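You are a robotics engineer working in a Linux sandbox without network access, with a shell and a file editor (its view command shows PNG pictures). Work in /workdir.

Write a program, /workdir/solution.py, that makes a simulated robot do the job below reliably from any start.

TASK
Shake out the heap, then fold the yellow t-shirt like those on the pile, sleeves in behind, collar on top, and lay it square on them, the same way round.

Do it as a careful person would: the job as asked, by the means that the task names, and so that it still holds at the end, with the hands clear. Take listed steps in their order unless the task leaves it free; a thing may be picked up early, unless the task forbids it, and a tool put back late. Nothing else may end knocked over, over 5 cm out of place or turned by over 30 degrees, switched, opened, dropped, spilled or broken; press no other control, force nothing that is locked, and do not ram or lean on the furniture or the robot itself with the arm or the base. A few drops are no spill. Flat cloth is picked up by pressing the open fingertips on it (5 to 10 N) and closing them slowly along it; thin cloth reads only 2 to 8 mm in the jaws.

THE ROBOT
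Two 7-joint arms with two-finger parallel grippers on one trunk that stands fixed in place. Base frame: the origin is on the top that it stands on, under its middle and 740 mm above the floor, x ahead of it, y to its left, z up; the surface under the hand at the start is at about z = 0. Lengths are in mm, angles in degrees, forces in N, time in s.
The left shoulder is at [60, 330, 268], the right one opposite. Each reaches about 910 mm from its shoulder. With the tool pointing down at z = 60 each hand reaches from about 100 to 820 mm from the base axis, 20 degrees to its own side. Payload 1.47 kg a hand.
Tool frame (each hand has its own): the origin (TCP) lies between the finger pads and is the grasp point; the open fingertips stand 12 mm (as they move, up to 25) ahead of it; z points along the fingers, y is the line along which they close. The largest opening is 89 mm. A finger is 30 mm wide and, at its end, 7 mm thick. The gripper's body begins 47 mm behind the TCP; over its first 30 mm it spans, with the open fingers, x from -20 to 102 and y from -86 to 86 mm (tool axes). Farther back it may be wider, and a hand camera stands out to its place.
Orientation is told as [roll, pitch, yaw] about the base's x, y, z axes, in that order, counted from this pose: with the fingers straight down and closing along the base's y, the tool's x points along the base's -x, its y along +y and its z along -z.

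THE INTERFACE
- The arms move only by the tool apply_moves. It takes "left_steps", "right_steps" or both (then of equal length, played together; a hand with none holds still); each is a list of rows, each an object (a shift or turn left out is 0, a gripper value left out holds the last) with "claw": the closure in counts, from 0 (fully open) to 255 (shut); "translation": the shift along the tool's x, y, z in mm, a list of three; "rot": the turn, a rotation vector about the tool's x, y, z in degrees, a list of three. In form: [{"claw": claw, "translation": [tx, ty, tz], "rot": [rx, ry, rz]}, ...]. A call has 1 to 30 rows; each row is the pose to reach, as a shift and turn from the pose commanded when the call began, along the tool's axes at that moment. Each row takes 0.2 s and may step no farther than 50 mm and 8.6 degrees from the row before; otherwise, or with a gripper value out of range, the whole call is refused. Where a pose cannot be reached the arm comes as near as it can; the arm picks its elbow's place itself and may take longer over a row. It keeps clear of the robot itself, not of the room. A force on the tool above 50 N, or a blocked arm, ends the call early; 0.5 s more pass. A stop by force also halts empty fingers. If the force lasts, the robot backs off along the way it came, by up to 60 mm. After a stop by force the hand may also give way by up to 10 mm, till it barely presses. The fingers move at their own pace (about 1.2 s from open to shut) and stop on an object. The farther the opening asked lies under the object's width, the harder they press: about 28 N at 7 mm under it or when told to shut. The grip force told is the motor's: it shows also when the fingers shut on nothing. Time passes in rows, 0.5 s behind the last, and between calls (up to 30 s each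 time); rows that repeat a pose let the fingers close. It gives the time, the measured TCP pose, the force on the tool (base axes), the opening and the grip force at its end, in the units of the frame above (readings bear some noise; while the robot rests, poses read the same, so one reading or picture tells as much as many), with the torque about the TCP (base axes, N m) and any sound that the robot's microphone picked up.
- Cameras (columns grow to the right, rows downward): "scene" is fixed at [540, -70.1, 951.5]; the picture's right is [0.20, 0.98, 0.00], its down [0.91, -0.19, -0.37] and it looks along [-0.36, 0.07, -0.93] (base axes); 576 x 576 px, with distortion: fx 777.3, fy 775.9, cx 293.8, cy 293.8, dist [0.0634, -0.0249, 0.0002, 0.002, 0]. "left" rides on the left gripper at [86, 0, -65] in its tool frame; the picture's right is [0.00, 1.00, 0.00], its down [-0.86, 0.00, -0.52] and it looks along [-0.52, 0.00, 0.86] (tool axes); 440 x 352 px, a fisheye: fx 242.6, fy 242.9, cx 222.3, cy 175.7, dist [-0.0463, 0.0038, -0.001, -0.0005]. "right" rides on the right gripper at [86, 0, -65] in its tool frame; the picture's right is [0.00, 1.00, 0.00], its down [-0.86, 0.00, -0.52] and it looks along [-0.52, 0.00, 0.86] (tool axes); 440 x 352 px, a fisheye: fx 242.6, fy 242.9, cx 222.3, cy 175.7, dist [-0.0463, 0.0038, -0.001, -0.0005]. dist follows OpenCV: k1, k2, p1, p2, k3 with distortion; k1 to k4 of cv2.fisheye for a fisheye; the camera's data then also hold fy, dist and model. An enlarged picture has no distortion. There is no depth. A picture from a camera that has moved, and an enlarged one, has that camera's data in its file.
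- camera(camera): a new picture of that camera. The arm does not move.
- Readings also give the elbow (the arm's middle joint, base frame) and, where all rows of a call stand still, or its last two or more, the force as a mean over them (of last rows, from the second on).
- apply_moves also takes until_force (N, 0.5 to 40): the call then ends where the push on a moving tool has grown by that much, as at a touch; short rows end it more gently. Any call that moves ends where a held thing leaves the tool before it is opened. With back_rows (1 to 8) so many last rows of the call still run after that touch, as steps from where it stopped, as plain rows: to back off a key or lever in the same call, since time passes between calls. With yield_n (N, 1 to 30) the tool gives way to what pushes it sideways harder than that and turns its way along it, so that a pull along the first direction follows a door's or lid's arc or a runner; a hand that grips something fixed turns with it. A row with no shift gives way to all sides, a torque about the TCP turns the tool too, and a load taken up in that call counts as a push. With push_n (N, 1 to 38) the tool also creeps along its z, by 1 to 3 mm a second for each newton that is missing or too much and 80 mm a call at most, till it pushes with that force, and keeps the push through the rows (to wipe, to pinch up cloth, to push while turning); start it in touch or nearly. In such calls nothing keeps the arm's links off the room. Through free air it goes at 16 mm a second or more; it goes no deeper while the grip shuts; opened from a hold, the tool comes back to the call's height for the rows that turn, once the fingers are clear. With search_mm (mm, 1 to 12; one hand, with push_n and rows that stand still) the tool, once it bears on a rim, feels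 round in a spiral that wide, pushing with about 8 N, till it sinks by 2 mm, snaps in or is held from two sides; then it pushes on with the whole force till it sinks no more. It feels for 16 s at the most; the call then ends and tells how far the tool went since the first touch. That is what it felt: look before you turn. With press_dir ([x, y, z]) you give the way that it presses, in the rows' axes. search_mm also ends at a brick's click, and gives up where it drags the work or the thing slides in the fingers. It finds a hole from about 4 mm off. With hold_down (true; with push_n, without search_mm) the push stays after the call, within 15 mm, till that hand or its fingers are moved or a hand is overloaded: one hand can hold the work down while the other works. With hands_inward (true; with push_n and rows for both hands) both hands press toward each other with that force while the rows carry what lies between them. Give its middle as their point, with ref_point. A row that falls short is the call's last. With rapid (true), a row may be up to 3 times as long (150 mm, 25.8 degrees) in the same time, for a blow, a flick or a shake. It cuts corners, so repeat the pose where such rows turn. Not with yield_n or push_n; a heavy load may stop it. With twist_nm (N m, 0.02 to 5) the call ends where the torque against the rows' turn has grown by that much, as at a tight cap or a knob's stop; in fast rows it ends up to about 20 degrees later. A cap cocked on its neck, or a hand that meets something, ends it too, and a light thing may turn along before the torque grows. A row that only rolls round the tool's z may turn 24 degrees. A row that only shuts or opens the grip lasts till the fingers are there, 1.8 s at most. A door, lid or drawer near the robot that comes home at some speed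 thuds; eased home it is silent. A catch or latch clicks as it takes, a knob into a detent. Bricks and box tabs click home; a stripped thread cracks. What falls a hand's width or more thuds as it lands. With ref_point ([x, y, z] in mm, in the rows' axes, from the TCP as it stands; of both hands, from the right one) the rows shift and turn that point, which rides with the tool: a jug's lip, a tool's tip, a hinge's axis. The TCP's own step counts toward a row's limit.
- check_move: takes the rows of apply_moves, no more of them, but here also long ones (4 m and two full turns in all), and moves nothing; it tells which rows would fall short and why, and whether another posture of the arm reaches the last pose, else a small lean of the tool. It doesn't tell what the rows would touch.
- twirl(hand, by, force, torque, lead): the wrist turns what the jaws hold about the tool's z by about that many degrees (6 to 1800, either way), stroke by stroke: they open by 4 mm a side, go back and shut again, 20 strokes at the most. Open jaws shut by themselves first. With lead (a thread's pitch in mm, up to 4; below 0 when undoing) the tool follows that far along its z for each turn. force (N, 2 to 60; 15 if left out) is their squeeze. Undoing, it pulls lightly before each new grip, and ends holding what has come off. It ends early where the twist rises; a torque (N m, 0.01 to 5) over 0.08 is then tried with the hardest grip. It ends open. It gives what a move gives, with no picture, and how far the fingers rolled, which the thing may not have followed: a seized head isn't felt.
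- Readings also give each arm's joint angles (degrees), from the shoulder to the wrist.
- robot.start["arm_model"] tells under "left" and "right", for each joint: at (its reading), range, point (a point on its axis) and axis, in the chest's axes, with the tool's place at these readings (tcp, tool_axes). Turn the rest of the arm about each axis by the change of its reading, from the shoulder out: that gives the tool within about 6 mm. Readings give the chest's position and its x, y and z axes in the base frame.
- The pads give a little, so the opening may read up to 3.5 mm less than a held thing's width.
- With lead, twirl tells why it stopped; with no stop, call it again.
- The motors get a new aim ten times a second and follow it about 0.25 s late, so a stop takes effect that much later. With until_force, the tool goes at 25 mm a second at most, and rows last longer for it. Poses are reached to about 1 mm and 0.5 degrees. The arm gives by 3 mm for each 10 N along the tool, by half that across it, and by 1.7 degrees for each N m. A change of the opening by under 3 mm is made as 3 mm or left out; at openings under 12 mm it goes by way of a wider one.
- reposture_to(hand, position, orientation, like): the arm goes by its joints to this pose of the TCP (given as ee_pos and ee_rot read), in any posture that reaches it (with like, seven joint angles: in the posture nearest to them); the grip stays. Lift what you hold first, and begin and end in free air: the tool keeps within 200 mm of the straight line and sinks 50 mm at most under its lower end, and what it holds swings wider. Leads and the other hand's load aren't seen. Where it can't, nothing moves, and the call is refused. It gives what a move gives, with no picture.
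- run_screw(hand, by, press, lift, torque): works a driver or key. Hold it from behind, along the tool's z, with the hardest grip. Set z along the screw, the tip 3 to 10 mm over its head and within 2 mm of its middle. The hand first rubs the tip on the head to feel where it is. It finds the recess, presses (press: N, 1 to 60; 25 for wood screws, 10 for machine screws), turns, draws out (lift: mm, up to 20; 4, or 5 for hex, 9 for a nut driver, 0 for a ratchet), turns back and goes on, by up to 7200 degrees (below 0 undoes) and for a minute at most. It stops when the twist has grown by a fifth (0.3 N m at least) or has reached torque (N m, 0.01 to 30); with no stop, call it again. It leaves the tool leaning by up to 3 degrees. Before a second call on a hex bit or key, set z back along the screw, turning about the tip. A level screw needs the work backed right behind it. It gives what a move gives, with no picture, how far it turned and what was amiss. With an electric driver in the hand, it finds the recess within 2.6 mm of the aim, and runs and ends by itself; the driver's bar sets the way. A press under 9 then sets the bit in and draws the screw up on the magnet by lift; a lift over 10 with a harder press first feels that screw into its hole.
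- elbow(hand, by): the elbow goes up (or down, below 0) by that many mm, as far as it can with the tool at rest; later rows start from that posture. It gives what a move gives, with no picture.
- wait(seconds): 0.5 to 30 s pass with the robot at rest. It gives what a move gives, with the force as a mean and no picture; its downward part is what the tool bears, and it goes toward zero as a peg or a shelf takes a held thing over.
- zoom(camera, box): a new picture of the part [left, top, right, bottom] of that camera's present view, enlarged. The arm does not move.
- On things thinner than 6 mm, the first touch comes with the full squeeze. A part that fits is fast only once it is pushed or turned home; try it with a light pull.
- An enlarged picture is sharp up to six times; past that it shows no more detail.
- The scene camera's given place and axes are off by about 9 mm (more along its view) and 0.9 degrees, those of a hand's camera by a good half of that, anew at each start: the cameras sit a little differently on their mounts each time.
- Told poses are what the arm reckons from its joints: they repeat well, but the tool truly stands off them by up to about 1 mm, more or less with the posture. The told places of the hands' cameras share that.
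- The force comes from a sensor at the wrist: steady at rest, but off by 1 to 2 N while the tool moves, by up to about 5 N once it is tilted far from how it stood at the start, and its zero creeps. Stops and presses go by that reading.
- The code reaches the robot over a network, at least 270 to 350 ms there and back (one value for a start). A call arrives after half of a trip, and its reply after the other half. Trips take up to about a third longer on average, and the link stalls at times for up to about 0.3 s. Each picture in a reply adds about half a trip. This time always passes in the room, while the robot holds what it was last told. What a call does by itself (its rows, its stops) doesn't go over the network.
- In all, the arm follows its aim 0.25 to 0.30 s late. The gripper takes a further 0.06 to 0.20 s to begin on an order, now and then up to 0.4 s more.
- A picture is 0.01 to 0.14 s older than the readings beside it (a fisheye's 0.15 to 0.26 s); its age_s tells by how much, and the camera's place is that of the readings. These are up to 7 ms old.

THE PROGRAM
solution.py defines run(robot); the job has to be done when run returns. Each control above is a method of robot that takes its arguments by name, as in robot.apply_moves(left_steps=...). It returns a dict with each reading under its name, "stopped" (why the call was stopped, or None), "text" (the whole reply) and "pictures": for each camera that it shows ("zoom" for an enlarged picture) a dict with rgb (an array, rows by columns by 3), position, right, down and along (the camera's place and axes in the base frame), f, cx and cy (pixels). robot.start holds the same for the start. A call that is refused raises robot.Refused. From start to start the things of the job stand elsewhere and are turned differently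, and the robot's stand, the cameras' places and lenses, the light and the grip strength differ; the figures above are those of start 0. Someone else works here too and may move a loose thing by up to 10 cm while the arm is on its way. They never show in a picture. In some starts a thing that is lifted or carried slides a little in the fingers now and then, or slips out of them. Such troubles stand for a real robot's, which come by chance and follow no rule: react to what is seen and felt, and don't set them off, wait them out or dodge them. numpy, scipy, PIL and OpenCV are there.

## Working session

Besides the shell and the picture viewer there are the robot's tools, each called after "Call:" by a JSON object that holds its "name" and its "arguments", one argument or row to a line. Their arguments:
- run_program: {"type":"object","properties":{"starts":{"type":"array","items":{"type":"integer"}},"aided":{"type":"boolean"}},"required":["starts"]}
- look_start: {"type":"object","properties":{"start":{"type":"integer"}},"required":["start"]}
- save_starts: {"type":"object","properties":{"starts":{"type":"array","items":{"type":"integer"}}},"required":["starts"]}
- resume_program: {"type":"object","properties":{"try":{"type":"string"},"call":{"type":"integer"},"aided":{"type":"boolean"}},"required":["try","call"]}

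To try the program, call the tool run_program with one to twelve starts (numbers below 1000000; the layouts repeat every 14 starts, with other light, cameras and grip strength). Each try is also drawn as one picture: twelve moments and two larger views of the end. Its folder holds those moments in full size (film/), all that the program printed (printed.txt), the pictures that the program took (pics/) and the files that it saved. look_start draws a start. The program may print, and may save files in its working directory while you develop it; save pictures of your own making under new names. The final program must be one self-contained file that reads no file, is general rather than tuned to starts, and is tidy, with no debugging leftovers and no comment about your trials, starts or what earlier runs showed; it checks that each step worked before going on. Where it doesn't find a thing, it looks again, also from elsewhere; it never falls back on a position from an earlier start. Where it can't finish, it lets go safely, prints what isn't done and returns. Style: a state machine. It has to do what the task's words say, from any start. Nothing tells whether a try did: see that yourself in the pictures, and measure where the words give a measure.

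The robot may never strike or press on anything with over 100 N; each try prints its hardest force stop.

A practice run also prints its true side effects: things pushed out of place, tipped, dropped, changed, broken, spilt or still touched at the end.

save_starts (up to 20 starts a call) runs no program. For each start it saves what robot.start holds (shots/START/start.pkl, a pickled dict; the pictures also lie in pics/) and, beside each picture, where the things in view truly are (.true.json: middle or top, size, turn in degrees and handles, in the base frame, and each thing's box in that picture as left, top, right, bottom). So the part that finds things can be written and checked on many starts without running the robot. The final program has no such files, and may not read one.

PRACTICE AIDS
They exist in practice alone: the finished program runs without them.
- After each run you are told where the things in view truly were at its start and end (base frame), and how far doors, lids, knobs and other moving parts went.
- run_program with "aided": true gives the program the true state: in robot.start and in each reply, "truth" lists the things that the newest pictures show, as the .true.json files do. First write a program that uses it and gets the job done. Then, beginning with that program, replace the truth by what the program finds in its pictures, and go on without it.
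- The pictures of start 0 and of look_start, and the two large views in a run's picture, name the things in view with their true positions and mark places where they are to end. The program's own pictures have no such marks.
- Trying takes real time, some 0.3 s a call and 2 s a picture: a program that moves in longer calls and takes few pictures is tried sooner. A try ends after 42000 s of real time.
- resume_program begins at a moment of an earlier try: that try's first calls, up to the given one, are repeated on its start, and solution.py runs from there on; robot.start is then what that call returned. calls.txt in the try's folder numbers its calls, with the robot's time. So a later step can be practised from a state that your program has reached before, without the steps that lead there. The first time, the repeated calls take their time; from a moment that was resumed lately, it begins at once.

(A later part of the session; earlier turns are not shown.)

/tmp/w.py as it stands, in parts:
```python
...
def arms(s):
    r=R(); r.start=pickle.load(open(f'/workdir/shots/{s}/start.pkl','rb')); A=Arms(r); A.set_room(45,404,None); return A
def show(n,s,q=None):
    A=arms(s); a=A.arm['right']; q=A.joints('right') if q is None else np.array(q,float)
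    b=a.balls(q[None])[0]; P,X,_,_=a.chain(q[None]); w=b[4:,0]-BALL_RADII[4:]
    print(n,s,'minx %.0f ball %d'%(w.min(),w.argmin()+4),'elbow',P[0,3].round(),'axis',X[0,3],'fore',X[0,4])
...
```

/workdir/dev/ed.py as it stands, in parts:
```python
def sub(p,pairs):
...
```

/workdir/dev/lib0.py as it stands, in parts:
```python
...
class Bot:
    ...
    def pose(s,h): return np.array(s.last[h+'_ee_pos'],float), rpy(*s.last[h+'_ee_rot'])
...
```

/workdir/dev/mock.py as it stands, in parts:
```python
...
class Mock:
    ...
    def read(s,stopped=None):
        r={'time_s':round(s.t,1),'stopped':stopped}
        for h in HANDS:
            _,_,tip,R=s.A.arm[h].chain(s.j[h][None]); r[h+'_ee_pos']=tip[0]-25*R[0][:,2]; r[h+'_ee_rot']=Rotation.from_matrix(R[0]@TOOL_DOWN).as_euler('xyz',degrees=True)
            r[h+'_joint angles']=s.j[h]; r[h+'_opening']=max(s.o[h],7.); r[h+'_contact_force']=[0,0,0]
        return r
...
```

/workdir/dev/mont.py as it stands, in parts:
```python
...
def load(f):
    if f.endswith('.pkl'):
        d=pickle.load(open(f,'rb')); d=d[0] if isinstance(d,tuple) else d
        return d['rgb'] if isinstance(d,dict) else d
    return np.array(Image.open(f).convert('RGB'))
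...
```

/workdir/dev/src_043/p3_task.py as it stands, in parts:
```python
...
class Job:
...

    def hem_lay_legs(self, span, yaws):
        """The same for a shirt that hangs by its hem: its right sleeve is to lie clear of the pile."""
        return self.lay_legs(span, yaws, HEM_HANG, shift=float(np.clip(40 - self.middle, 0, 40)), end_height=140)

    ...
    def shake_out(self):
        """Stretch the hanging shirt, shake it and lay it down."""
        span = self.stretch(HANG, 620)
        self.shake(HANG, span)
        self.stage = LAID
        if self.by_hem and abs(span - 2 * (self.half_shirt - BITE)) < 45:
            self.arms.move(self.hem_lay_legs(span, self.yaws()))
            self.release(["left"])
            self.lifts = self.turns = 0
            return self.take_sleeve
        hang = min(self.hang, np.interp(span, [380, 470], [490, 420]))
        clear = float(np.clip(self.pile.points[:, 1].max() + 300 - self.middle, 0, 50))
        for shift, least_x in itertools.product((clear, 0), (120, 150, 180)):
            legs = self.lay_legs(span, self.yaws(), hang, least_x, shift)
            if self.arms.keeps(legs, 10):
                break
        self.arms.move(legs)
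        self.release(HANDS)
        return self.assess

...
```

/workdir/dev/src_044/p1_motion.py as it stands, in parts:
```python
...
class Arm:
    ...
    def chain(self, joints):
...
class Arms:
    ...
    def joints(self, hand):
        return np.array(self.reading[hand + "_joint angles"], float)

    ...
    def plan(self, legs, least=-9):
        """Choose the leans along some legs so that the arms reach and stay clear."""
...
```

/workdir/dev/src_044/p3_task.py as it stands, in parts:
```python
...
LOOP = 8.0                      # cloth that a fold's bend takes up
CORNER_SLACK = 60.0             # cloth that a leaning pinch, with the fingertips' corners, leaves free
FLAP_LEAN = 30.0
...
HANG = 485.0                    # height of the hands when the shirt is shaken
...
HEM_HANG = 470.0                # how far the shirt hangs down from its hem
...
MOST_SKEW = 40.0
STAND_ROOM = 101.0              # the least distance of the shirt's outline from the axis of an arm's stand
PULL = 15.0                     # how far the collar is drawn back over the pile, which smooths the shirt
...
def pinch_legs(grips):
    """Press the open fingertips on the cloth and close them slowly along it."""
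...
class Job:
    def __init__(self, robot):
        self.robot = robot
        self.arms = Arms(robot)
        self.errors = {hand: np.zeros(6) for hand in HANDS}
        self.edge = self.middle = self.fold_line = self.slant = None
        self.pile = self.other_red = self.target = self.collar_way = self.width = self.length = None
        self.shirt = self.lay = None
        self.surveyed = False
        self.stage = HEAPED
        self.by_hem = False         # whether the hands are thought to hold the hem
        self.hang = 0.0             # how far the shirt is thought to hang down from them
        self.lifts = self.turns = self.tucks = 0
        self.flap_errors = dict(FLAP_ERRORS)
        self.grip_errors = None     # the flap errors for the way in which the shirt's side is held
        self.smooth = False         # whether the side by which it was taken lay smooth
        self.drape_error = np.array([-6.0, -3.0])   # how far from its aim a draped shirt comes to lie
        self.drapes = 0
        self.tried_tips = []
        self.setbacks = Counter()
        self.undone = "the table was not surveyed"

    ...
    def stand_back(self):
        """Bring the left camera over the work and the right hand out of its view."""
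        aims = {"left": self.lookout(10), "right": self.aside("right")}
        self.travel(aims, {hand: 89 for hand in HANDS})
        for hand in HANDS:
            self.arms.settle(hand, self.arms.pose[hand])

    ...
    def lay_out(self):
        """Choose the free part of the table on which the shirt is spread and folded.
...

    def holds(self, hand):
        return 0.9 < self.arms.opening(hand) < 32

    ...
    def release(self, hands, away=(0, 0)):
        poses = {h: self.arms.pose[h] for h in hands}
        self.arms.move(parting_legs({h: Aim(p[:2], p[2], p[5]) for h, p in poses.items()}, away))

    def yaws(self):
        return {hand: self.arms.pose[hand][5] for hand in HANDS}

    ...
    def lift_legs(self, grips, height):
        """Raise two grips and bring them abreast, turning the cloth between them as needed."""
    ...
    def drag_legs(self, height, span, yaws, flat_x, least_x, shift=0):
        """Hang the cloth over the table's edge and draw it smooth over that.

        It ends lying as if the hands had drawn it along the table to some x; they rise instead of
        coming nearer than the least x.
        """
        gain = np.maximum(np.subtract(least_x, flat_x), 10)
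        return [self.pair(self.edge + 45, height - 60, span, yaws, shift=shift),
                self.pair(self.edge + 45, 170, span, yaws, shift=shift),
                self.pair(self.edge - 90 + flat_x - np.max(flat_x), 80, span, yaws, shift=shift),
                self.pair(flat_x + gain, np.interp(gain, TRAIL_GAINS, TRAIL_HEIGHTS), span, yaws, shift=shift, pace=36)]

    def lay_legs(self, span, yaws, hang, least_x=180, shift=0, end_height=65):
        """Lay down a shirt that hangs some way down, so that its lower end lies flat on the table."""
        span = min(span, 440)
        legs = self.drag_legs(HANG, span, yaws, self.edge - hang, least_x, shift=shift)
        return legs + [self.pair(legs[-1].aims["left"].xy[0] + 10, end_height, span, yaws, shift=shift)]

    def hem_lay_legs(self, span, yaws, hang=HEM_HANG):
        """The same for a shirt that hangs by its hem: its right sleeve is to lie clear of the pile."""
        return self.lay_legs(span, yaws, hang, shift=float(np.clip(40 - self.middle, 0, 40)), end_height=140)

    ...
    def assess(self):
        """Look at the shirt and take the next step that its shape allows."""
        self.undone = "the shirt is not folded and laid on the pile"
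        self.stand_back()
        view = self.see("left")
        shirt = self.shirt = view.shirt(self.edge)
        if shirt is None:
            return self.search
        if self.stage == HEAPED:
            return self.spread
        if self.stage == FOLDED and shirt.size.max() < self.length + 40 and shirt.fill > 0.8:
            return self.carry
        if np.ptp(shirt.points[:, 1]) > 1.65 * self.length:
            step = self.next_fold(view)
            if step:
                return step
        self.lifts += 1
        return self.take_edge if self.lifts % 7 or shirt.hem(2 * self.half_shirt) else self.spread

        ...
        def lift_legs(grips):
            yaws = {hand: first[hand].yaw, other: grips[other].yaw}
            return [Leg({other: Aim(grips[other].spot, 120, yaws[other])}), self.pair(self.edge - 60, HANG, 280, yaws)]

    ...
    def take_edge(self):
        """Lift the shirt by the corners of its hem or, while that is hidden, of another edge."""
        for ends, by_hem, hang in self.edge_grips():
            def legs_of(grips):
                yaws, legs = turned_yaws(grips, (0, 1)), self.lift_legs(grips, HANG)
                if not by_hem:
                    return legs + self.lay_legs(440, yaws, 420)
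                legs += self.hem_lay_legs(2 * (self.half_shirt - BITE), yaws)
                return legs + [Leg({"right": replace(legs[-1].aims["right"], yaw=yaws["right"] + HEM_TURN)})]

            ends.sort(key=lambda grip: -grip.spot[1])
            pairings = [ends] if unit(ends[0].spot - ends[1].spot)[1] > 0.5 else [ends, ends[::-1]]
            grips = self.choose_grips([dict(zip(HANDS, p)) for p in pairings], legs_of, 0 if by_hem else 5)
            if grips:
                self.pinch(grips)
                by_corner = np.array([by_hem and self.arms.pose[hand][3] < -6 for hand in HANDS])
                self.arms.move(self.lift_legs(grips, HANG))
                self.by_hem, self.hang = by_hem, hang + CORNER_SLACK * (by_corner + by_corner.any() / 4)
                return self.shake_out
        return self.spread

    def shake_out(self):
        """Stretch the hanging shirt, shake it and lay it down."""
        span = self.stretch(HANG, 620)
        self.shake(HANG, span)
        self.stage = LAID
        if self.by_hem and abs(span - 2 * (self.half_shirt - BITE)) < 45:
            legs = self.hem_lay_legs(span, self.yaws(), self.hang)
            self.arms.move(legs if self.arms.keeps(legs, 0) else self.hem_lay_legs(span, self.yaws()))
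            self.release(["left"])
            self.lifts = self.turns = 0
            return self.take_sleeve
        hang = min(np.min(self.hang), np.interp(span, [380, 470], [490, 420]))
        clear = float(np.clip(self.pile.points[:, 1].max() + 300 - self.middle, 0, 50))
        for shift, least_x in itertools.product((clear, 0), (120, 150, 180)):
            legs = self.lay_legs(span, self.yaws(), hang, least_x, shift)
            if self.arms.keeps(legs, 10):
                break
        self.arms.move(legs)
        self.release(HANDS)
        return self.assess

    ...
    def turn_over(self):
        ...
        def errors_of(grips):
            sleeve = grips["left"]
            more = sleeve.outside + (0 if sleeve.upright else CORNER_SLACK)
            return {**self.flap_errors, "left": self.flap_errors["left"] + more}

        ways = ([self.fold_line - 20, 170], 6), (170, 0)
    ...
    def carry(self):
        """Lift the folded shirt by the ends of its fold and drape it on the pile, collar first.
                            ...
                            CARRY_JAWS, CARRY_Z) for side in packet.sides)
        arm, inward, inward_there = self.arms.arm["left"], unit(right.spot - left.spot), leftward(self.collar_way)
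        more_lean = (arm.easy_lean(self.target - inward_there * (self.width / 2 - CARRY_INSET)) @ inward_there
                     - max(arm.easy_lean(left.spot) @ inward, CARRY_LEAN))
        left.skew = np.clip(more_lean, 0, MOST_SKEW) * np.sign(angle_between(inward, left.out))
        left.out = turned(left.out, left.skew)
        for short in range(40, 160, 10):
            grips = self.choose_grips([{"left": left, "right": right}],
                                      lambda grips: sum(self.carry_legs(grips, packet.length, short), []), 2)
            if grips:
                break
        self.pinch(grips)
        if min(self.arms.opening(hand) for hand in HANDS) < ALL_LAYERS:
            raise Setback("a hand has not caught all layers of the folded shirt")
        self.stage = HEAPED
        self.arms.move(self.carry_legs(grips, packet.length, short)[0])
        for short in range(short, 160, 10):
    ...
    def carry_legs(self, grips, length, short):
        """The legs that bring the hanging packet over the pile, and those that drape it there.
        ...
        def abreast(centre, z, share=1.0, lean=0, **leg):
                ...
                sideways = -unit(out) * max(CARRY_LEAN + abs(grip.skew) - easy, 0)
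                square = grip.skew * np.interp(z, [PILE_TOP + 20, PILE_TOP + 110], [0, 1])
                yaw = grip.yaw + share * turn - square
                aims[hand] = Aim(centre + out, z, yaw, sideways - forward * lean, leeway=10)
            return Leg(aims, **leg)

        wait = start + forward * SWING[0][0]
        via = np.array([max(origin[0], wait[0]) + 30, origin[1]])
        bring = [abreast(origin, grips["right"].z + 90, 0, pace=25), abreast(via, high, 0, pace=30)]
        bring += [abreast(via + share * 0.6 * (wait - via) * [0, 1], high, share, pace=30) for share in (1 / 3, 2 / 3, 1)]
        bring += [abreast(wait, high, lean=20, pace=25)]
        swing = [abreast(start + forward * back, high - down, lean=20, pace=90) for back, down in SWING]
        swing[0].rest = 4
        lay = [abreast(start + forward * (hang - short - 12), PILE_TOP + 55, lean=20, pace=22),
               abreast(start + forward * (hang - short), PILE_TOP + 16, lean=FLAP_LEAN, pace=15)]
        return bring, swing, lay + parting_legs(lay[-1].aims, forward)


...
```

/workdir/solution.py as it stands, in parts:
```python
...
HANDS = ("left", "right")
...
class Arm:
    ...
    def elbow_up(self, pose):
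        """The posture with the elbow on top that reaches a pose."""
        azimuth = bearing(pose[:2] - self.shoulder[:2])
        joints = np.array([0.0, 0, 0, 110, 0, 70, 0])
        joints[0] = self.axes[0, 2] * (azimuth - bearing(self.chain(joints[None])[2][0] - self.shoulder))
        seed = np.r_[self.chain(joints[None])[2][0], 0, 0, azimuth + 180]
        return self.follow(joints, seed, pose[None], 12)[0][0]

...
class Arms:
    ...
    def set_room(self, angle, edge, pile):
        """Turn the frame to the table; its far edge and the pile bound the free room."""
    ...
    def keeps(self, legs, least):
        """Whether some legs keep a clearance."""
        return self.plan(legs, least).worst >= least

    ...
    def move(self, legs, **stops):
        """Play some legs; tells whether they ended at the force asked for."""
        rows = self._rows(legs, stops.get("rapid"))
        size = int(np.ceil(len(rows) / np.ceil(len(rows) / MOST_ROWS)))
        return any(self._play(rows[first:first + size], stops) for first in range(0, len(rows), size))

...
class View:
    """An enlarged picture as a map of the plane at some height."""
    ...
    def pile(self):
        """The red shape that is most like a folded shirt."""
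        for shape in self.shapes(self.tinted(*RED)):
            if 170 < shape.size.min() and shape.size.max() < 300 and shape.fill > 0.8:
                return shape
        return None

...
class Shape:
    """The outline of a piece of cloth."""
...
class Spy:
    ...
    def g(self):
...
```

```bash
cd /workdir && python3 dev/l0.py runs/044_start{308,322,336,350} | cut -c1-200; grep -n -A12 "== carry" runs/044_start336/log.txt | cut -c1-260 | head -60
```

```text
044_start308 grip  327   21 yaw  164 lean  -27 open 2.0 d  182 | drag  50 h 111 flat  -1 lean [-24.   8. 180.]| centre  176 near   95 collar   81 wl 257  loss    5
044_start308 grip  363    5 yaw  176 lean  -20 open 2.3 d  190 | drag  50 h 111 flat  -1 lean [-24.   8. 180.]| centre  168 near   89 collar   79 wl 252  loss   21
044_start308 grip  377  -31 yaw  172 lean   -0 open 2.9 d  219 | drag  70 h  81 flat  41 lean [-16.   8. 180.]| centre  204 near   69 collar  135 wl 313  loss   56
044_start308 grip  373  -46 yaw  166 lean   -0 open 3.2 d  178 | drag  80 h  65 flat  60 lean [ -8.   8. 180.]| centre  173 near   59 collar  114 wl 291  loss   66
044_start308 grip  389  -40 yaw  172 lean   -0 open 3.2 d  225 | drag  60 h  85 flat  28 lean [-24.  16. 180.]| centre  186 near   65 collar  121 wl 295  loss   67
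044_start322 grip  330   22 yaw  168 lean  -27 open 3.5 d  184 | drag  50 h 112 flat  -1 lean [-24.   8. 179.]| centre  168 near   85 collar   83 wl 262  loss   14
044_start322 grip  370  -46 yaw  171 lean   -0 open 3.9 d  214 | drag  70 h  83 flat  39 lean [-16.   8. 180.]| centre  175 near   53 collar  122 wl 301  loss   79
044_start322 grip  388  -32 yaw  171 lean   -0 open 3.5 d  219 | drag  60 h  86 flat  27 lean [-24.  16. 180.]| centre  176 near   59 collar  117 wl 300  loss   71
044_start322 grip  212   59 yaw  183 lean   32 open 4.3 d -inf | drag  50 h  95 flat  11 lean [-24.  16. 180.]| centre  inf near  nan collar  inf wl 135  loss -inf
044_start322 grip  230   53 yaw  195 lean   31 open 3.1 d -inf | drag  50 h 106 flat   3 lean [-24.   8. 180.]| centre  159 near   55 collar  104 wl 284  loss -inf
044_start336 grip  317   22 yaw   -7 lean  -32 open 1.9 d -inf | drag  80 h 163 flat -14 lean [-32.   8.   0.]| centre  177 near   94 collar   83 wl 265  loss -inf
044_start336 grip  389  -41 yaw  168 lean   -0 open 3.6 d  225 | drag  60 h  86 flat  27 lean [-24.   8. 180.]| centre  180 near   59 collar  121 wl 299  loss   73
044_start336 grip  330   26 yaw  172 lean  -32 open 3.1 d  197 | drag  50 h 121 flat  -8 lean [-24.   8. 180.]| centre  178 near   89 collar   89 wl 268  loss   11
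044_start336 grip  388  -41 yaw  171 lean   -0 open 3.1 d  223 | drag  70 h  93 flat  33 lean [-16.   8. 180.]| centre  186 near   59 collar  127 wl 308  loss   70
044_start336 grip  383  -34 yaw  168 lean   -0 open 3.6 d  203 | drag  70 h  80 flat  41 lean [-16.   8. 180.]| centre  176 near   58 collar  118 wl 301  loss   69
044_start350 grip  342   20 yaw  174 lean  -28 open 2.6 d  182 | drag  50 h 111 flat  -1 lean [-24.   8. 180.]| centre  205 near  105 collar  100 wl 278  loss  -23
044_start350 grip  381  -41 yaw  167 lean   -0 open 3.5 d  192 | drag  74 h  45 flat  64 lean [-16.   8. 180.]| centre  189 near   61 collar  128 wl 310  loss   67
044_start350 grip  370  -44 yaw  168 lean   -0 open 3.8 d  190 | drag  70 h  68 flat  49 lean [-16.   8. 180.]| centre  183 near   66 collar  117 wl 299  loss   56
044_start350 grip  389  -25 yaw  173 lean   -0 open 3.5 d  213 | drag  70 h  85 flat  38 lean [-16.   8. 180.]| centre  183 near   61 collar  122 wl 306  loss   68
376:== carry
377-   #148 t=510.7 [4103] apply l [210, 498, 358] F[0, 0, 0] o88.8 r [509, -243, 366] F[-1, 0, 0] o88.8  
378-      plan worst 30 now 31 elbow err 11 1 lean [-11.  -0. 180.] [  0.   8. 143.]
379-   #149 pic v20_carry ([[90, 237, 2], [13, 154, 20], [106, 137, 5], [186, 141, 22]], [70.0, 199.0, 2.0], 0.28, 41.0)
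380-   #150 t=515.6 [4107] apply l [258, 38, 467] F[0, 0, 0] o88.8 r [641, -113, 355] F[-1, 0, 0] o88.8  
381-      plan worst 30 now 82 elbow err 1 2 lean [ 15.   0. 180.] [  0.  -8. 180.]
382-   #151 pic v21_carry ([[90, 237, 2], [13, 154, 20], [106, 137, 5], [186, 141, 22]], [70.0, 199.0, 2.0], 0.28, 41.0)
383-   ?? best left joint -6 (7,-176) leg 21 L[220, -440, 95, 13, -23, -86] R[232, -602, 95, -21, 12, 274]
384-   ?? best left joint -12 (7,-178) leg 21 L[220, -440, 95, 13, -23, -86] R[232, -602, 95, -21, 12, 94]
385-   ?? best left joint 2 (7,-174) leg 22 L[232, -440, 56, -29, -16, -86] R[244, -601, 56, -23, -12, 94]
386-   ?? best left joint -10 (7,-177) leg 21 L[220, -440, 95, 13, -23, -86] R[232, -602, 95, -21, 12, 274]
387-   ?? best left joint 1 (1,174) leg 21 L[220, -440, 95, -27, -15, -86] R[232, -602, 95, -21, 12, 274]
388-   ?? best left joint -1 (1,175) leg 21 L[220, -440, 95, -27, -15, -86] R[232, -602, 95, -21, 12, 94]
--
701:== carry
702-   #266 t=937.9 [6768] apply l [211, 498, 356] F[0, 0, 0] o88.8 r [510, -244, 366] F[-1, 0, 0] o88.8  
703-      plan worst 30 now 32 elbow err 3 0 lean [-11.  -0. 180.] [  0.   8. 143.]
704-   #267 pic v38_carry ([[79, 237, 2], [-1, 172, 13], [91, 119, 4], [187, 159, 25]], [64.0, 196.0, 2.0], 0.28, 46.0)
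705-   #268 t=942.5 [6772] apply l [258, 36, 467] F[0, 0, 0] o88.8 r [642, -113, 354] F[-1, 0, 0] o88.8  
706-      plan worst 30 now 82 elbow err 1 2 lean [ 15.   0. 180.] [  0.  -8. 180.]
707-   #269 pic v39_carry ([[79, 237, 2], [-1, 172, 13], [91, 119, 4], [187, 159, 25]], [64.0, 196.0, 2.0], 0.28, 46.0)
708-   grips {'l': ([71.0, -75.0], 177, 0), 'r': ([230.0, -84.0], 177, 0)} 
709-   #270 t=951.2 [6812] apply l [106, -6, 33] F[2, 0, 12] o7.9 r [234, 112, 35] F[0, -2, 13] o7.7  
710-      plan worst 3 now 3 elbow err 4 6 lean [ -0.   0. 177.] [-24.   1. 177.]
711-   #271 t=955.7 [6867] apply l [200, 23, 317] F[0, 0, 0] o7.2 r [366, 66, 316] F[-2, 0, 0] o7.2  
712-   #272 t=960.2 [6912] apply l [451, -165, 316] F[0, -1, 0] o7.2 r [582, -275, 315] F[-1, 0, 0] o6.7  
713-      plan worst 22 now 35 elbow err 2 1 lean [-20. -16.  95.] [-21.  12.  95.]/workdir/dev/l0.py:15: RuntimeWarning: invalid value encountered in scalar subtract
  print(r[-12:],'grip %4.0f %4.0f yaw %4.0f lean %4.0f open %.1f d %4.0f | drag %3.0f h %3.0f flat %3.0f lean %s| centre %4.0f near %4.0f collar %4.0f wl %.0f  loss %4.0f'%(*cur['g'],cur['yaw'],cur['lean'],cur['o'],d,cur['x'],cur['h'],cur['flat'],cur['dl'],cen,cen-col,col,wl,d-(cen-cur['flat'])))
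```

```bash
cd /workdir && python3 - <<'E'
exec(open('dev/ed.py').read())
sub('p3_task.py',[
("""    def hem_lay_legs(self, span, yaws, hang=HEM_HANG):
        \"\"\"The same for a shirt that hangs by its hem: its right sleeve is to lie clear of the pile.\"\"\"
        return self.lay_legs(span, yaws, hang, shift""",
"""    def hem_lay_legs(self, span, yaws):
        \"\"\"The same for a shirt that hangs by its hem: its right sleeve is to lie clear of the pile.\"\"\"
        return self.lay_legs(span, yaws, HEM_HANG, shift"""),
("""                by_corner = np.array([by_hem and self.arms.pose[hand][3] < -6 for hand in HANDS])
                self.arms.move(self.lift_legs(grips, HANG))
                self.by_hem, self.hang = by_hem, hang + CORNER_SLACK * (by_corner + by_corner.any() / 4)
""","""                if by_hem:
                    self.note_slack()
                self.arms.move(self.lift_legs(grips, HANG))
                self.by_hem, self.hang = by_hem, hang
"""),
("""            legs = self.hem_lay_legs(span, self.yaws(), self.hang)
            self.arms.move(legs if self.arms.keeps(legs, 0) else self.hem_lay_legs(span, self.yaws()))
            self.release(["left"])
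""","""            self.arms.move(self.hem_lay_legs(span, self.yaws()))
            self.release(["left"])
            self.slack[:] = 0
"""),
("hang = min(np.min(self.hang), np.interp(","hang = min(self.hang, np.interp("),
("CORNER_SLACK = 60.0 ","CORNER_SLACK = 55.0 "),
("""        gain = np.maximum(np.subtract(least_x, flat_x), 10)
""","""        flat_x = flat_x - self.slack
        gain = np.maximum(least_x - flat_x, 10)
"""),
("""        self.lifts = self.turns = self.tucks = 0
""","""        self.slack = np.zeros(2)    # and how much farther from each hand
        self.lifts = self.turns = self.tucks = 0
"""),
("""    def holds(self, hand):
""","""    def note_slack(self):
        \"\"\"Fingers that lean toward the robot pinch with their corners only, and so leave more cloth free.\"\"\"
        self.slack = np.interp([-self.arms.pose[hand][3] for hand in HANDS], [0, 30], [0, CORNER_SLACK])

    def holds(self, hand):
"""),
("""        self.undone = "the shirt is not folded and laid on the pile"
        self.stand_back()
""","""        self.undone = "the shirt is not folded and laid on the pile"
        self.slack[:] = 0
        self.stand_back()
"""),
("""            sleeve = grips["left"]
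            more = sleeve.outside + (0 if sleeve.upright else CORNER_SLACK)
            return {**self.flap_errors, "left": self.flap_errors["left"] + more}
""","""            return {**self.flap_errors, "left": self.flap_errors["left"] + grips["left"].outside}
"""),
("""                self.pinch(grips)
                self.arms.move(lift_legs(grips))
                self.grip_errors = errors_of(grips)
""","""                self.pinch(grips)
                self.note_slack()
                self.arms.move(lift_legs(grips))
                self.grip_errors = errors_of(grips)
"""),
])
E
./build.sh dev
cat > dev/offc.py <<'E'
"python3 dev/offc.py PKL.. : carry options offline"
import sys,pickle,time
exec(open('/workdir/solution.py').read())
NWHY=4
class R:
    class Refused(Exception): pass
for f in sys.argv[1:]:
    d=pickle.load(open(f,'rb')); m=d['mem']; S=int(f.split('start')[1].split('/')[0])
    r=R(); r.start={**pickle.load(open(f'/workdir/shots/{S%14}/start.pkl','rb')),**m['start']}; r.state='carry'; j=r.job=Job(r)
    for k in('errors','edge','middle','fold_line','collar_way','width','length','stage'): setattr(j,k,m[k])
    j.pile=Shape(m['pile'][:,None]); j.target=j.pile.centre+2*j.collar_way; j.arms.set_room(m['angle'],j.edge,j.pile); j.lay_out()
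    A=j.arms; A.reading=dict(A.reading); A.pose=dict(d['pose'])
    for h in HANDS: A.reading[h+'_joint angles']=A.arm[h].elbow_up(A.pose[h])
    v=View(d['pic'],d['frame'],4)
    j.note_pile=j.look_at_pile=j.stand_back=lambda *a:None; j.see=lambda *a:v
    def pinch(g):
        print(f,'short',j._short,g and {h[0]:(x.spot.round().tolist(),round(x.yaw),round(x.skew)) for h,x in g.items()}); raise Setback
    j.pinch=pinch; t=time.time()
    try: j.carry()
    except Setback: print(time.time()-t)
E
python3 dev/offc.py runs/044_start336/v21*.pkl | cut -c1-200 | head -20
```

```text
== carry
   ?? best left joint -38 (7,-184) leg 22 L[232, -440, 56, 3, -8, -86] R[244, -601, 56, -31, -4, 274]
   ?? best left joint -40 (7,-185) leg 22 L[232, -440, 56, 3, -8, -86] R[244, -601, 56, -15, -4, 94]
   ?? best left mast -1 (22,1) leg 7 L[73, -80, 3, 8, -1, 175] R[233, -95, 3, -20, 2, 175]
   ?? best left mast -1 (22,1) leg 7 L[73, -80, 3, 8, -1, 175] R[233, -95, 3, -32, 3, 355]
   ?? best left joint -43 (7,-185) leg 22 L[232, -440, 56, 3, -8, -86] R[244, -601, 56, -31, -4, 274]
   ?? best left joint -0 (7,-175) leg 21 L[220, -440, 95, 13, -23, -86] R[232, -602, 95, -21, 12, 94]
   ?? best left mast -1 (22,1) leg 7 L[73, -80, 3, 8, -1, 175] R[233, -95, 3, -20, 2, 175]
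   ?? best left mast -1 (22,1) leg 7 L[73, -80, 3, 8, -1, 175] R[233, -95, 3, -32, 3, 355]
   ?? best left joint -1 (7,-175) leg 21 L[220, -440, 95, 13, -23, -86] R[232, -602, 95, -21, 12, 274]
   ?? best left joint -2 (7,-175) leg 21 L[220, -440, 95, 13, -23, -86] R[232, -602, 95, -21, 12, 94]
   ?? best left mast -1 (22,1) leg 7 L[73, -80, 3, 8, -1, 175] R[233, -95, 3, -20, 2, 175]
   ?? best left mast -1 (22,1) leg 7 L[73, -80, 3, 8, -1, 175] R[233, -95, 3, -32, 3, 355]
   ?? best left joint -4 (7,-175) leg 21 L[220, -440, 95, 13, -23, -86] R[232, -602, 95, -21, 12, 274]
   ?? best left joint -6 (7,-176) leg 21 L[220, -440, 95, 13, -23, -86] R[232, -602, 95, -21, 12, 94]
   ?? best left mast -1 (22,1) leg 7 L[73, -80, 3, 8, -1, 175] R[233, -95, 3, -20, 2, 175]
   ?? best left mast -1 (22,1) leg 7 L[73, -80, 3, 8, -1, 175] R[233, -95, 3, -32, 3, 355]
runs/044_start336/v21_carry.pkl short 80 {'l': ([73.0, -80.0], -5, 0), 'r': ([233.0, -95.0], 175, 0)}
13.908019542694092
```

```bash
cd /workdir && python3 - <<'E'
exec(open('dev/ed.py').read())
sub('p3_task.py',[("packet.length, short), []), 2)","packet.length, short), []), -3)")])
E
./build.sh dev; python3 dev/offc.py runs/044_start336/v21*.pkl runs/044_start305/v{14,31}*.pkl runs/044_start302/v{12,29}*.pkl runs/044_start301/v15*.pkl | cut -c1-200 | grep -v "??"; grep -n -A14 "== carry" runs/044_start305/log.txt | cut -c1-240 | tail -16;  grep -n -B22 -A6 "short 100" runs/044_start305/log.txt | cut -c1-260
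```

```text
== carry
runs/044_start336/v21_carry.pkl short 40 {'l': ([73.0, -80.0], 175, 0), 'r': ([233.0, -95.0], 175, 0)}
2.851741075515747
== carry
runs/044_start305/v14_carry.pkl short 40 {'l': ([142.0, 49.0], 151, -31), 'r': ([287.0, 55.0], 182, 0)}
2.560692548751831
== carry
runs/044_start305/v31_carry.pkl short 100 {'l': ([139.0, 68.0], 150, -31), 'r': ([292.0, 70.0], 181, 0)}
23.67361044883728
== carry
runs/044_start302/v12_carry.pkl short 120 {'l': ([149.0, 50.0], 152, -32), 'r': ([312.0, 62.0], 184, 0)}
29.378865957260132
== carry
runs/044_start302/v29_carry.pkl short 40 {'l': ([143.0, 47.0], 150, -31), 'r': ([301.0, 51.0], 181, 0)}
1.7057766914367676
== carry
runs/044_start301/v15_carry.pkl short 40 {'l': ([151.0, 37.0], 156, -29), 'r': ([303.0, 52.0], 186, 0)}
1.759044885635376
--
525:== carry
526-   #225 t=789.4 [6102] apply l [419, 346, 354] F[0, 0, 0] o88.8 r [256, -574, 366] F[0, 0, -1] o88.8  
527-      plan worst 30 now 60 elbow err 6 0 lean [  0.   0. 180.] [  8.   0. 123.]
528-   #226 pic v30_carry ([[255, 265, 2], [180, 267, 5], [171, 161, 5], [268, 117, 22]], [212.0, 240.0, 2.0], 0.28, 38.0)
529-   #227 t=793.7 [6105] apply l [235, -13, 468] F[0, 0, 0] o88.8 r [423, -393, 355] F[0, 0, -1] o88.8  
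530-      plan worst 30 now 94 elbow err 1 1 lean [ 15.   0. 180.] [  0.   0. 180.]
531-   #228 pic v31_carry ([[255, 265, 2], [180, 267, 5], [171, 161, 5], [268, 117, 22]], [212.0, 240.0, 2.0], 0.28, 38.0)
532-   ?? best left joint -49 (1,187) leg 15 L[289, -323, 286, -23, -47, 93] R[297, -476, 286, -21, 13, 273]
533-   ?? best left joint -53 (1,188) leg 15 L[289, -323, 286, -23, -47, 93] R[297, -476, 286, -21, 13, 93]
534-   ?? best left joint -48 (1,186) leg 15 L[299, -322, 286, -23, -47, 93] R[307, -475, 286, -21, 13, 273]
535-   ?? best left joint -50 (7,-187) leg 15 L[299, -322, 286, -7, -47, -87] R[307, -475, 286, -21, 13, 273]
536-   ?? best left joint -49 (1,187) leg 15 L[309, -322, 286, -22, -48, 93] R[317, -475, 286, -21, 13, 273]
537-   ?? best left joint -52 (1,188) leg 15 L[309, -322, 286, -22, -48, 93] R[317, -475, 286, -21, 13, 93]
538-   ?? best left joint -50 (1,187) leg 15 L[318, -321, 286, -22, -48, 93] R[327, -474, 286, -21, 13, 273]
539-   ?? best left joint -54 (1,188) leg 15 L[318, -321, 286, -22, -48, 93] R[327, -474, 286, -21, 13, 93]
529-   #227 t=793.7 [6105] apply l [235, -13, 468] F[0, 0, 0] o88.8 r [423, -393, 355] F[0, 0, -1] o88.8  
530-      plan worst 30 now 94 elbow err 1 1 lean [ 15.   0. 180.] [  0.   0. 180.]
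531-   #228 pic v31_carry ([[255, 265, 2], [180, 267, 5], [171, 161, 5], [268, 117, 22]], [212.0, 240.0, 2.0], 0.28, 38.0)
532-   ?? best left joint -49 (1,187) leg 15 L[289, -323, 286, -23, -47, 93] R[297, -476, 286, -21, 13, 273]
533-   ?? best left joint -53 (1,188) leg 15 L[289, -323, 286, -23, -47, 93] R[297, -476, 286, -21, 13, 93]
534-   ?? best left joint -48 (1,186) leg 15 L[299, -322, 286, -23, -47, 93] R[307, -475, 286, -21, 13, 273]
535-   ?? best left joint -50 (7,-187) leg 15 L[299, -322, 286, -7, -47, -87] R[307, -475, 286, -21, 13, 273]
536-   ?? best left joint -49 (1,187) leg 15 L[309, -322, 286, -22, -48, 93] R[317, -475, 286, -21, 13, 273]
537-   ?? best left joint -52 (1,188) leg 15 L[309, -322, 286, -22, -48, 93] R[317, -475, 286, -21, 13, 93]
538-   ?? best left joint -50 (1,187) leg 15 L[318, -321, 286, -22, -48, 93] R[327, -474, 286, -21, 13, 273]
539-   ?? best left joint -54 (1,188) leg 15 L[318, -321, 286, -22, -48, 93] R[327, -474, 286, -21, 13, 93]
540-   ?? best left joint -52 (1,187) leg 15 L[328, -321, 286, -21, -49, 93] R[337, -474, 286, -21, 13, 273]
541-   ?? best left joint -56 (1,189) leg 15 L[328, -321, 286, -21, -49, 93] R[337, -474, 286, -21, 13, 93]
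542-   ?? best left joint -55 (1,188) leg 15 L[338, -321, 286, -21, -49, 93] R[347, -473, 286, -21, 13, 273]
543-   ?? best left joint -57 (1,189) leg 15 L[338, -321, 286, -21, -49, 93] R[347, -473, 286, -21, 13, 93]
544-   grips {'l': ([139.0, 68.0], 150, -31), 'r': ([292.0, 70.0], 181, 0)} 
545-   #229 t=816.9 [6167] apply l [139, 62, 33] F[-1, -2, 12] o7.2 r [294, 74, 35] F[-1, -2, 12] o8.8  
546-      plan worst 18 now 24 elbow err 4 8 lean [ -0.   0. 150.] [ -4.  -0. 181.]
547-   #230 t=822.6 [6228] apply l [285, -22, 312] F[0, 0, 0] o6.4 r [432, -116, 312] F[0, 0, -1] o7.6  
548-   #231 t=828.3 [6283] apply l [333, -468, 310] F[0, -2, 0] o6.4 r [347, -647, 311] F[0, 1, -1] o7.6  
549-      plan worst 15 now 45 elbow err 8 1 lean [ -5. -56.  93.] [-21.  13.  93.]
550-   #232 check every row is in reach
551:   short 100 [[-4, -55, 93, -20, 12, 93], [-21, -46, 93, -20, 12, 93], [-21, -46, 93, -20, 12, 93], [-20, -46, 93, -20, 12, 93], [-19, -45, 93, -20, 12, 93]]
552-   #233 t=832.6 [6323] apply l [234, -479, 202] F[1, -1, 0] o6.4 r [242, -653, 201] F[0, 0, -1] o7.6  
553-      plan worst 20 now 19 elbow err 2 1 lean [-19. -46.  93.] [-21.  13.  93.]
554-   #234 t=837.8 [6368] apply l [333, -469, 176] F[1, 0, 0] o40.4 r [342, -641, 176] F[0, 0, -1] o40.4  
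555-      plan worst 15 now 26 elbow err 5 0 lean [ -1. -55.  62.] [-8.  0. 93.]
556-== pat
557-   #235 t=843.6 [6371] apply l [420, 346, 354] F[0, 0, 0] o40.4 r [342, -641, 176] F[0, 0, -1] o40.4  
```

```bash
cd /workdir && cat > /tmp/o2.py <<'E'
s=open('/workdir/dev/offc.py').read().replace("raise Setback\n","show(g); raise Setback\n").replace("class R:","""def show(g):
    for short in (40,):
        legs=pinch_legs(g)+sum(j.carry_legs(g,250,short),[])
        print(A.arm['left'].limits.T)
        for k in [1,3,10,11,12,13,14,15,16,17,18,20,22,24]:
            p=A.plan(legs[:k],-999); print(k,p.joints['left'].round(),p.poses['left'].round(),round(p.worst),A.arm['left'].chain(p.joints['left'][None])[0][0,3].round())
class R:""")
exec(s)
E
python3 /tmp/o2.py runs/044_start305/v{14,31}*.pkl | grep -v "??"
```

```text
== carry
runs/044_start305/v14_carry.pkl short 40 {'l': ([142.0, 49.0], 151, -31), 'r': ([287.0, 55.0], 182, 0)}
[[-175. -116. -175.   42. -175.  -95. -175.]
 [ 175.  118.  175.  178.  175.  178.  175.]]
1 [ 70. -25.   8. 153.   4.  52.  46.] [126.  21. 134.  -0.   0. 151.] 30 [ 28. 402. 555.]
3 [ 69.  -8.   9. 160.   3.  28.  47.] [126.  21.  26.  -0.   0. 151.] 22 [ 57. 316. 565.]
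10 [ 67.  -7.   7. 165.   2.  22.  44.] [142.  49.   3.  -0.   0. 151.] 14 [ 62. 311. 565.]
11 [ 65. -35.  25. 170. -12.  36.  80.] [142.  49.  94.  21.  -6. 163.] 14 [-12. 436. 536.]
12 [ 52. -43.  27. 145. -20.  67.  83.] [229.  49. 288.  37.   2. 182.] 14 [-61. 447. 513.]
13 [ 55. -40.  21. 152. -31.  39.  68.] [237. -39. 288.  40. -21. 153.] 14 [-41. 445. 523.]
14 [ 67. -22.  -2. 146. -31.  14.  36.] [ 262. -136.  288.   25.  -38.  123.] 14 [ 39. 388. 559.]
15 [125.   1. -56. 124.  33.  11. -47.] [ 297. -248.  288.   11.  -45.   93.] 14 [ 77. 277. 560.]
16 [ 91.  56. -42.  49.  64.  46. -39.] [ 267. -497.  288.   -1.  -47.   93.] 14 [ 88.  65. 402.]
17 [ 88.  51. -33.  57.  76.  41. -54.] [ 267. -497.  288.   -9.  -55.   93.] 14 [ 95.  75. 418.]
18 [ 88.  54. -26.  48.  77.  58. -39.] [ 118. -505.  288.  -33.  -46.   93.] 14 [ 93.  66. 402.]
20 [ 86.  57. -25.  52.  80.  55. -48.] [ 148. -504.  218.  -31.  -46.   93.] 14 [100.  60. 387.]
22 [ 84.  68. -29.  52.  80.  37. -80.] [ 290. -495.   95.   -7.  -48.   74.] 14 [114.  45. 336.]
24 [ 81.  73. -26.  48.  82.  36. -96.] [ 302. -494.   59.   -8.  -48.   62.] 14 [129.  43. 310.]
6.426266670227051
== carry
runs/044_start305/v31_carry.pkl short 100 {'l': ([139.0, 68.0], 150, -31), 'r': ([292.0, 70.0], 181, 0)}
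[[-175. -116. -175.   42. -175.  -95. -175.]
 [ 175.  118.  175.  178.  175.  178.  175.]]
1 [ 71. -30.   7. 157.   4.  53.  44.] [122.  41. 134.  -0.   0. 150.] 30 [ 22. 425. 547.]
3 [ 70. -12.   8. 164.   4.  28.  45.] [122.  41.  26.  -0.   0. 150.] 26 [ 51. 335. 565.]
10 [ 68. -10.   6. 169.   3.  21.  41.] [139.  68.   3.  -0.   0. 150.] 18 [ 56. 328. 566.]
11 [ 64. -40.  44. 172. -19.  40.  97.] [139.  68.  94.  37.  -7. 161.] 15 [-40. 456. 518.]
12 [ 57. -59.  26. 158. -22.  59.  85.] [225.  68. 288.  45.  -7. 181.] 15 [-81. 507. 461.]
13 [ 59. -44.  18. 155. -31.  40.  67.] [234. -22. 288.  40. -22. 152.] 15 [-39. 467. 512.]
14 [ 71. -25.  -6. 148. -32.  14.  36.] [ 261. -122.  288.   24.  -38.  122.] 15 [ 41. 405. 555.]
15 [153. -12. -85. 124.  19.  16. -40.] [ 297. -238.  288.    3.  -45.   93.] 15 [133. 308. 556.]
16 [ 223.  -56. -130.   68.   11.   17.  -39.] [ 267. -493.  288.  -17.  -62.   93.] -190 [225. 123. 406.]
17 [ 223.  -56. -130.   68.   11.   17.  -39.] [ 267. -493.  288.  -17.  -62.   93.] -190 [225. 123. 406.]
18 [ 230.  -55. -128.   68.   14.   24.  -30.] [ 118. -501.  288.  -33.  -54.   93.] -219 [196. 105. 408.]
20 [ 227.  -61. -127.   69.   13.   20.  -36.] [ 147. -500.  218.  -31.  -54.   93.] -219 [214. 101. 381.]
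22 [ 219.  -80. -121.   66.   -1.    5.  -70.] [ 290. -492.   95.  -15.  -63.   74.] -219 [259. 109. 292.]
24 [ 240.  -98. -118.    4.   -0.   64.  -75.] [ 302. -491.   59.  -40.  -48.   62.] -258 [166.  59. 204.]
22.53721809387207
```

```bash
cd /workdir && python3 - <<'E'
exec(open('dev/ed.py').read())
sub('p3_task.py',[
("""        bring = [abreast(origin, grips["right"].z + 90, 0, pace=25), abreast(via, high, 0, pace=30)]
        bring += [abreast(via + share * 0.6 * (wait - via) * [0, 1], high, share, pace=30) for share in (1 / 3, 2 / 3, 1)]
""","""        wide = max(via[0], self.arms.arm["right"].shoulder[0] + TURN_ROOM)
        bring = [abreast(origin, grips["right"].z + 90, 0, pace=25), abreast(via, high, 0, pace=30)]
        bring += [abreast((wide, via[1] + 0.6 * share * (wait[1] - via[1])), high, share, pace=30)
                  for share in (1 / 3, 2 / 3, 1)]
"""),
("STAND_ROOM = 101.0 ","TURN_ROOM = 330.0               # how far ahead of the shoulders it is turned, so that the elbows stay on top\nSTAND_ROOM = 101.0 ")])
E
./build.sh dev; sed -i 's/\[1,3,10,11,12,13,14,15,16,17,18,20,22,24\]/[11,12,13,14,15,16,18,22]/; s/print(A.arm\[.left.\].limits.T)/pass/' /tmp/o2.py; python3 /tmp/o2.py runs/044_start305/v{14,31}*.pkl runs/044_start302/v{12,29}*.pkl runs/044_start301/v15*.pkl runs/044_start295/v13*.pkl| grep -v "??"
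```

```text
== carry
runs/044_start305/v14_carry.pkl short 40 {'l': ([142.0, 49.0], 151, -31), 'r': ([287.0, 55.0], 182, 0)}
11 [ 65. -35.  25. 170. -12.  36.  80.] [142.  49.  94.  21.  -6. 163.] 14 [-12. 436. 536.]
12 [ 52. -43.  27. 145. -20.  67.  83.] [229.  49. 288.  37.   2. 182.] 14 [-61. 447. 513.]
13 [ 48. -32.  13. 149. -37.  29.  62.] [324. -39. 288.  40. -21. 153.] 14 [-23. 406. 543.]
14 [ 75. -15. -19. 140. -22.  10.  18.] [ 349. -136.  288.   25.  -38.  123.] 14 [ 71. 360. 564.]
15 [ 98.  12. -43. 109.  56.  30. -70.] [ 385. -248.  288.    6.  -45.   93.] 14 [ 83. 228. 547.]
16 [ 90.  54. -37.  50.  59.  44. -38.] [ 267. -497.  288.   -1.  -47.   93.] 14 [ 92.  67. 405.]
18 [ 86.  53. -22.  48.  74.  56. -39.] [ 118. -505.  288.  -33.  -46.   93.] 14 [ 97.  67. 404.]
22 [ 83.  67. -24.  52.  76.  35. -79.] [ 290. -495.   95.   -7.  -48.   74.] 14 [119.  47. 338.]
4.391039133071899
== carry
runs/044_start305/v31_carry.pkl short 40 {'l': ([139.0, 68.0], 150, -31), 'r': ([292.0, 70.0], 181, 0)}
11 [ 64. -40.  44. 172. -19.  40.  97.] [139.  68.  94.  37.  -7. 161.] 15 [-40. 456. 518.]
12 [ 57. -59.  26. 158. -22.  59.  85.] [225.  68. 288.  45.  -7. 181.] 15 [-81. 507. 461.]
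13 [ 52. -36.   8. 152. -38.  29.  60.] [322. -22. 288.  40. -22. 152.] 15 [-24. 428. 536.]
14 [ 79. -18. -24. 142. -25.  10.  19.] [ 348. -122.  288.   24.  -38.  122.] 15 [ 73. 377. 561.]
15 [116.  17. -66. 110.  65.  37. -76.] [ 385. -238.  288.    6.  -45.   93.] 15 [ 57. 215. 542.]
16 [ 93.  53. -43.  57.  83.  46. -54.] [ 267. -493.  288.   -9.  -54.   93.] 15 [ 84.  71. 413.]
18 [ 92.  55. -36.  50.  85.  61. -41.] [ 118. -501.  288.  -33.  -46.   93.] 10 [ 81.  66. 403.]
22 [ 88.  70. -39.  52.  88.  41. -80.] [ 290. -492.   95.   -7.  -47.   74.] 9 [102.  42. 332.]
5.321195363998413
== carry
runs/044_start302/v12_carry.pkl short 40 {'l': ([149.0, 50.0], 152, -32), 'r': ([312.0, 62.0], 184, 0)}
11 [ 64. -33.  25. 169. -14.  37.  82.] [149.  50.  94.  22.  -5. 164.] 21 [ -9. 430. 539.]
12 [ 57. -51.  26. 150. -17.  65.  88.] [198.  50. 288.  38.  -5. 184.] 16 [-62. 485. 489.]
13 [ 50. -35.  12. 151. -39.  29.  64.] [315. -34. 288.  41. -21. 153.] 16 [-25. 418. 538.]
14 [ 79. -17. -23. 142. -25.   8.  19.] [ 345. -129.  288.   24.  -39.  121.] 16 [ 76. 373. 562.]
15 [113.  18. -65. 108.  69.  39. -81.] [ 388. -245.  288.    4.  -46.   90.] 16 [ 60. 206. 539.]
16 [ 88.  55. -40.  52.  86.  52. -55.] [ 250. -500.  288.  -18.  -54.   90.] 16 [104.  67. 402.]
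18 [ 89.  56. -32.  49.  90.  65. -45.] [ 100. -500.  288.  -42.  -46.   90.] 14 [ 94.  62. 395.]
22 [ 85.  69. -33.  54. 101.  44. -96.] [ 273. -500.   95.  -16.  -55.   70.] 14 [115.  43. 332.]
5.460400581359863
== carry
runs/044_start302/v29_carry.pkl short 40 {'l': ([143.0, 47.0], 150, -31), 'r': ([301.0, 51.0], 181, 0)}
11 [ 65. -35.  25. 170. -12.  35.  79.] [143.  47.  94.  21.  -7. 161.] 23 [-10. 439. 535.]
12 [ 58. -53.  26. 152. -16.  63.  84.] [196.  47. 288.  37.  -7. 181.] 23 [-64. 492. 483.]
13 [ 50. -34.  11. 151. -37.  28.  60.] [318. -38. 288.  40. -22. 151.] 23 [-22. 415. 540.]
14 [ 81. -16. -25. 141. -20.   9.  14.] [ 347. -134.  288.   23.  -39.  120.] 23 [ 79. 368. 563.]
15 [106.  16. -55. 107.  63.  36. -77.] [ 388. -249.  288.    4.  -45.   90.] 23 [ 74. 214. 542.]
16 [ 92.  52. -37.  57.  78.  44. -54.] [ 245. -500.  288.  -10.  -54.   90.] 17 [ 86.  72. 416.]
18 [ 92.  52. -30.  52.  80.  58. -43.] [  95. -500.  288.  -34.  -45.   90.] 9 [ 79.  69. 412.]
22 [ 83.  67. -26.  54.  96.  41. -96.] [ 268. -500.   95.  -17.  -54.   71.] 9 [121.  46. 338.]
5.419808626174927
== carry
runs/044_start301/v15_carry.pkl short 40 {'l': ([151.0, 37.0], 156, -29), 'r': ([303.0, 52.0], 186, 0)}
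11 [ 62. -36.  31. 173. -20.  28.  93.] [151.  37.  94.  27. -12. 167.] 16 [-24. 438. 531.]
12 [ 62. -54.  23. 153. -15.  61.  91.] [181.  37. 288.  35. -12. 186.] 16 [-52. 506. 479.]
13 [ 51. -30.  13. 145. -37.  35.  67.] [317. -46. 288.  39. -17. 156.] 16 [ -9. 401. 548.]
14 [ 69. -15. -11. 138. -25.  15.  28.] [ 341. -137.  288.   26.  -34.  127.] 16 [ 63. 356. 564.]
15 [ 88.   8. -30. 112.  43.  25. -55.] [ 377. -243.  288.    8.  -42.   98.] 16 [ 92. 244. 552.]
16 [ 85.  47. -21.  55.  53.  46. -32.] [ 214. -486.  288.  -12.  -45.   98.] 16 [100.  83. 431.]
18 [ 85.  49.  -9.  54.  67.  48. -34.] [  65. -507.  288.  -36.  -47.   98.] 14 [ 90.  75. 420.]
22 [ 76.  61.  -9.  58.  67.  38. -72.] [ 237. -482.   95.  -19.  -45.   80.] 5 [134.  58. 366.]
5.487418174743652
== carry
runs/044_start295/v13_carry.pkl short 40 {'l': ([180.0, 35.0], 169, -15), 'r': ([334.0, 44.0], 183, 0)}
11 [ 57. -23.  25. 160. -17.  41.  88.] [180.  35.  94.  20.   2. 174.] 14 [ 11. 378. 556.]
12 [ 52. -36.  17. 140. -19.  67.  78.] [260.  35. 288.  28.   2. 183.] 14 [-23. 425. 534.]
13 [ 60. -28.   1. 139. -20.  46.  44.] [315. -29. 288.  25. -14. 151.] 14 [ 22. 410. 550.]
14 [ 75. -16. -18. 130.  -5.  37.  -0.] [ 345. -105.  288.   14.  -25.  119.] 14 [ 76. 363. 563.]
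15 [ 80.  11. -31. 100.  31.  52. -57.] [ 387. -202.  288.   -2.  -28.   87.] 14 [109. 235. 547.]
16 [ 80.  46. -28.  50.  38.  62. -38.] [ 311. -414.  288.   -2.  -30.   87.] 14 [129.  90. 436.]
18 [ 88.  37. -23.  63.  42.  64. -33.] [ 162. -405.  288.  -17.  -28.   87.] 14 [ 90. 113. 472.]
22 [ 75.  56. -18.  62.  50.  46. -64.] [ 334. -415.   95.   -8.  -31.   78.] 14 [150.  70. 390.]
5.338730096817017
```

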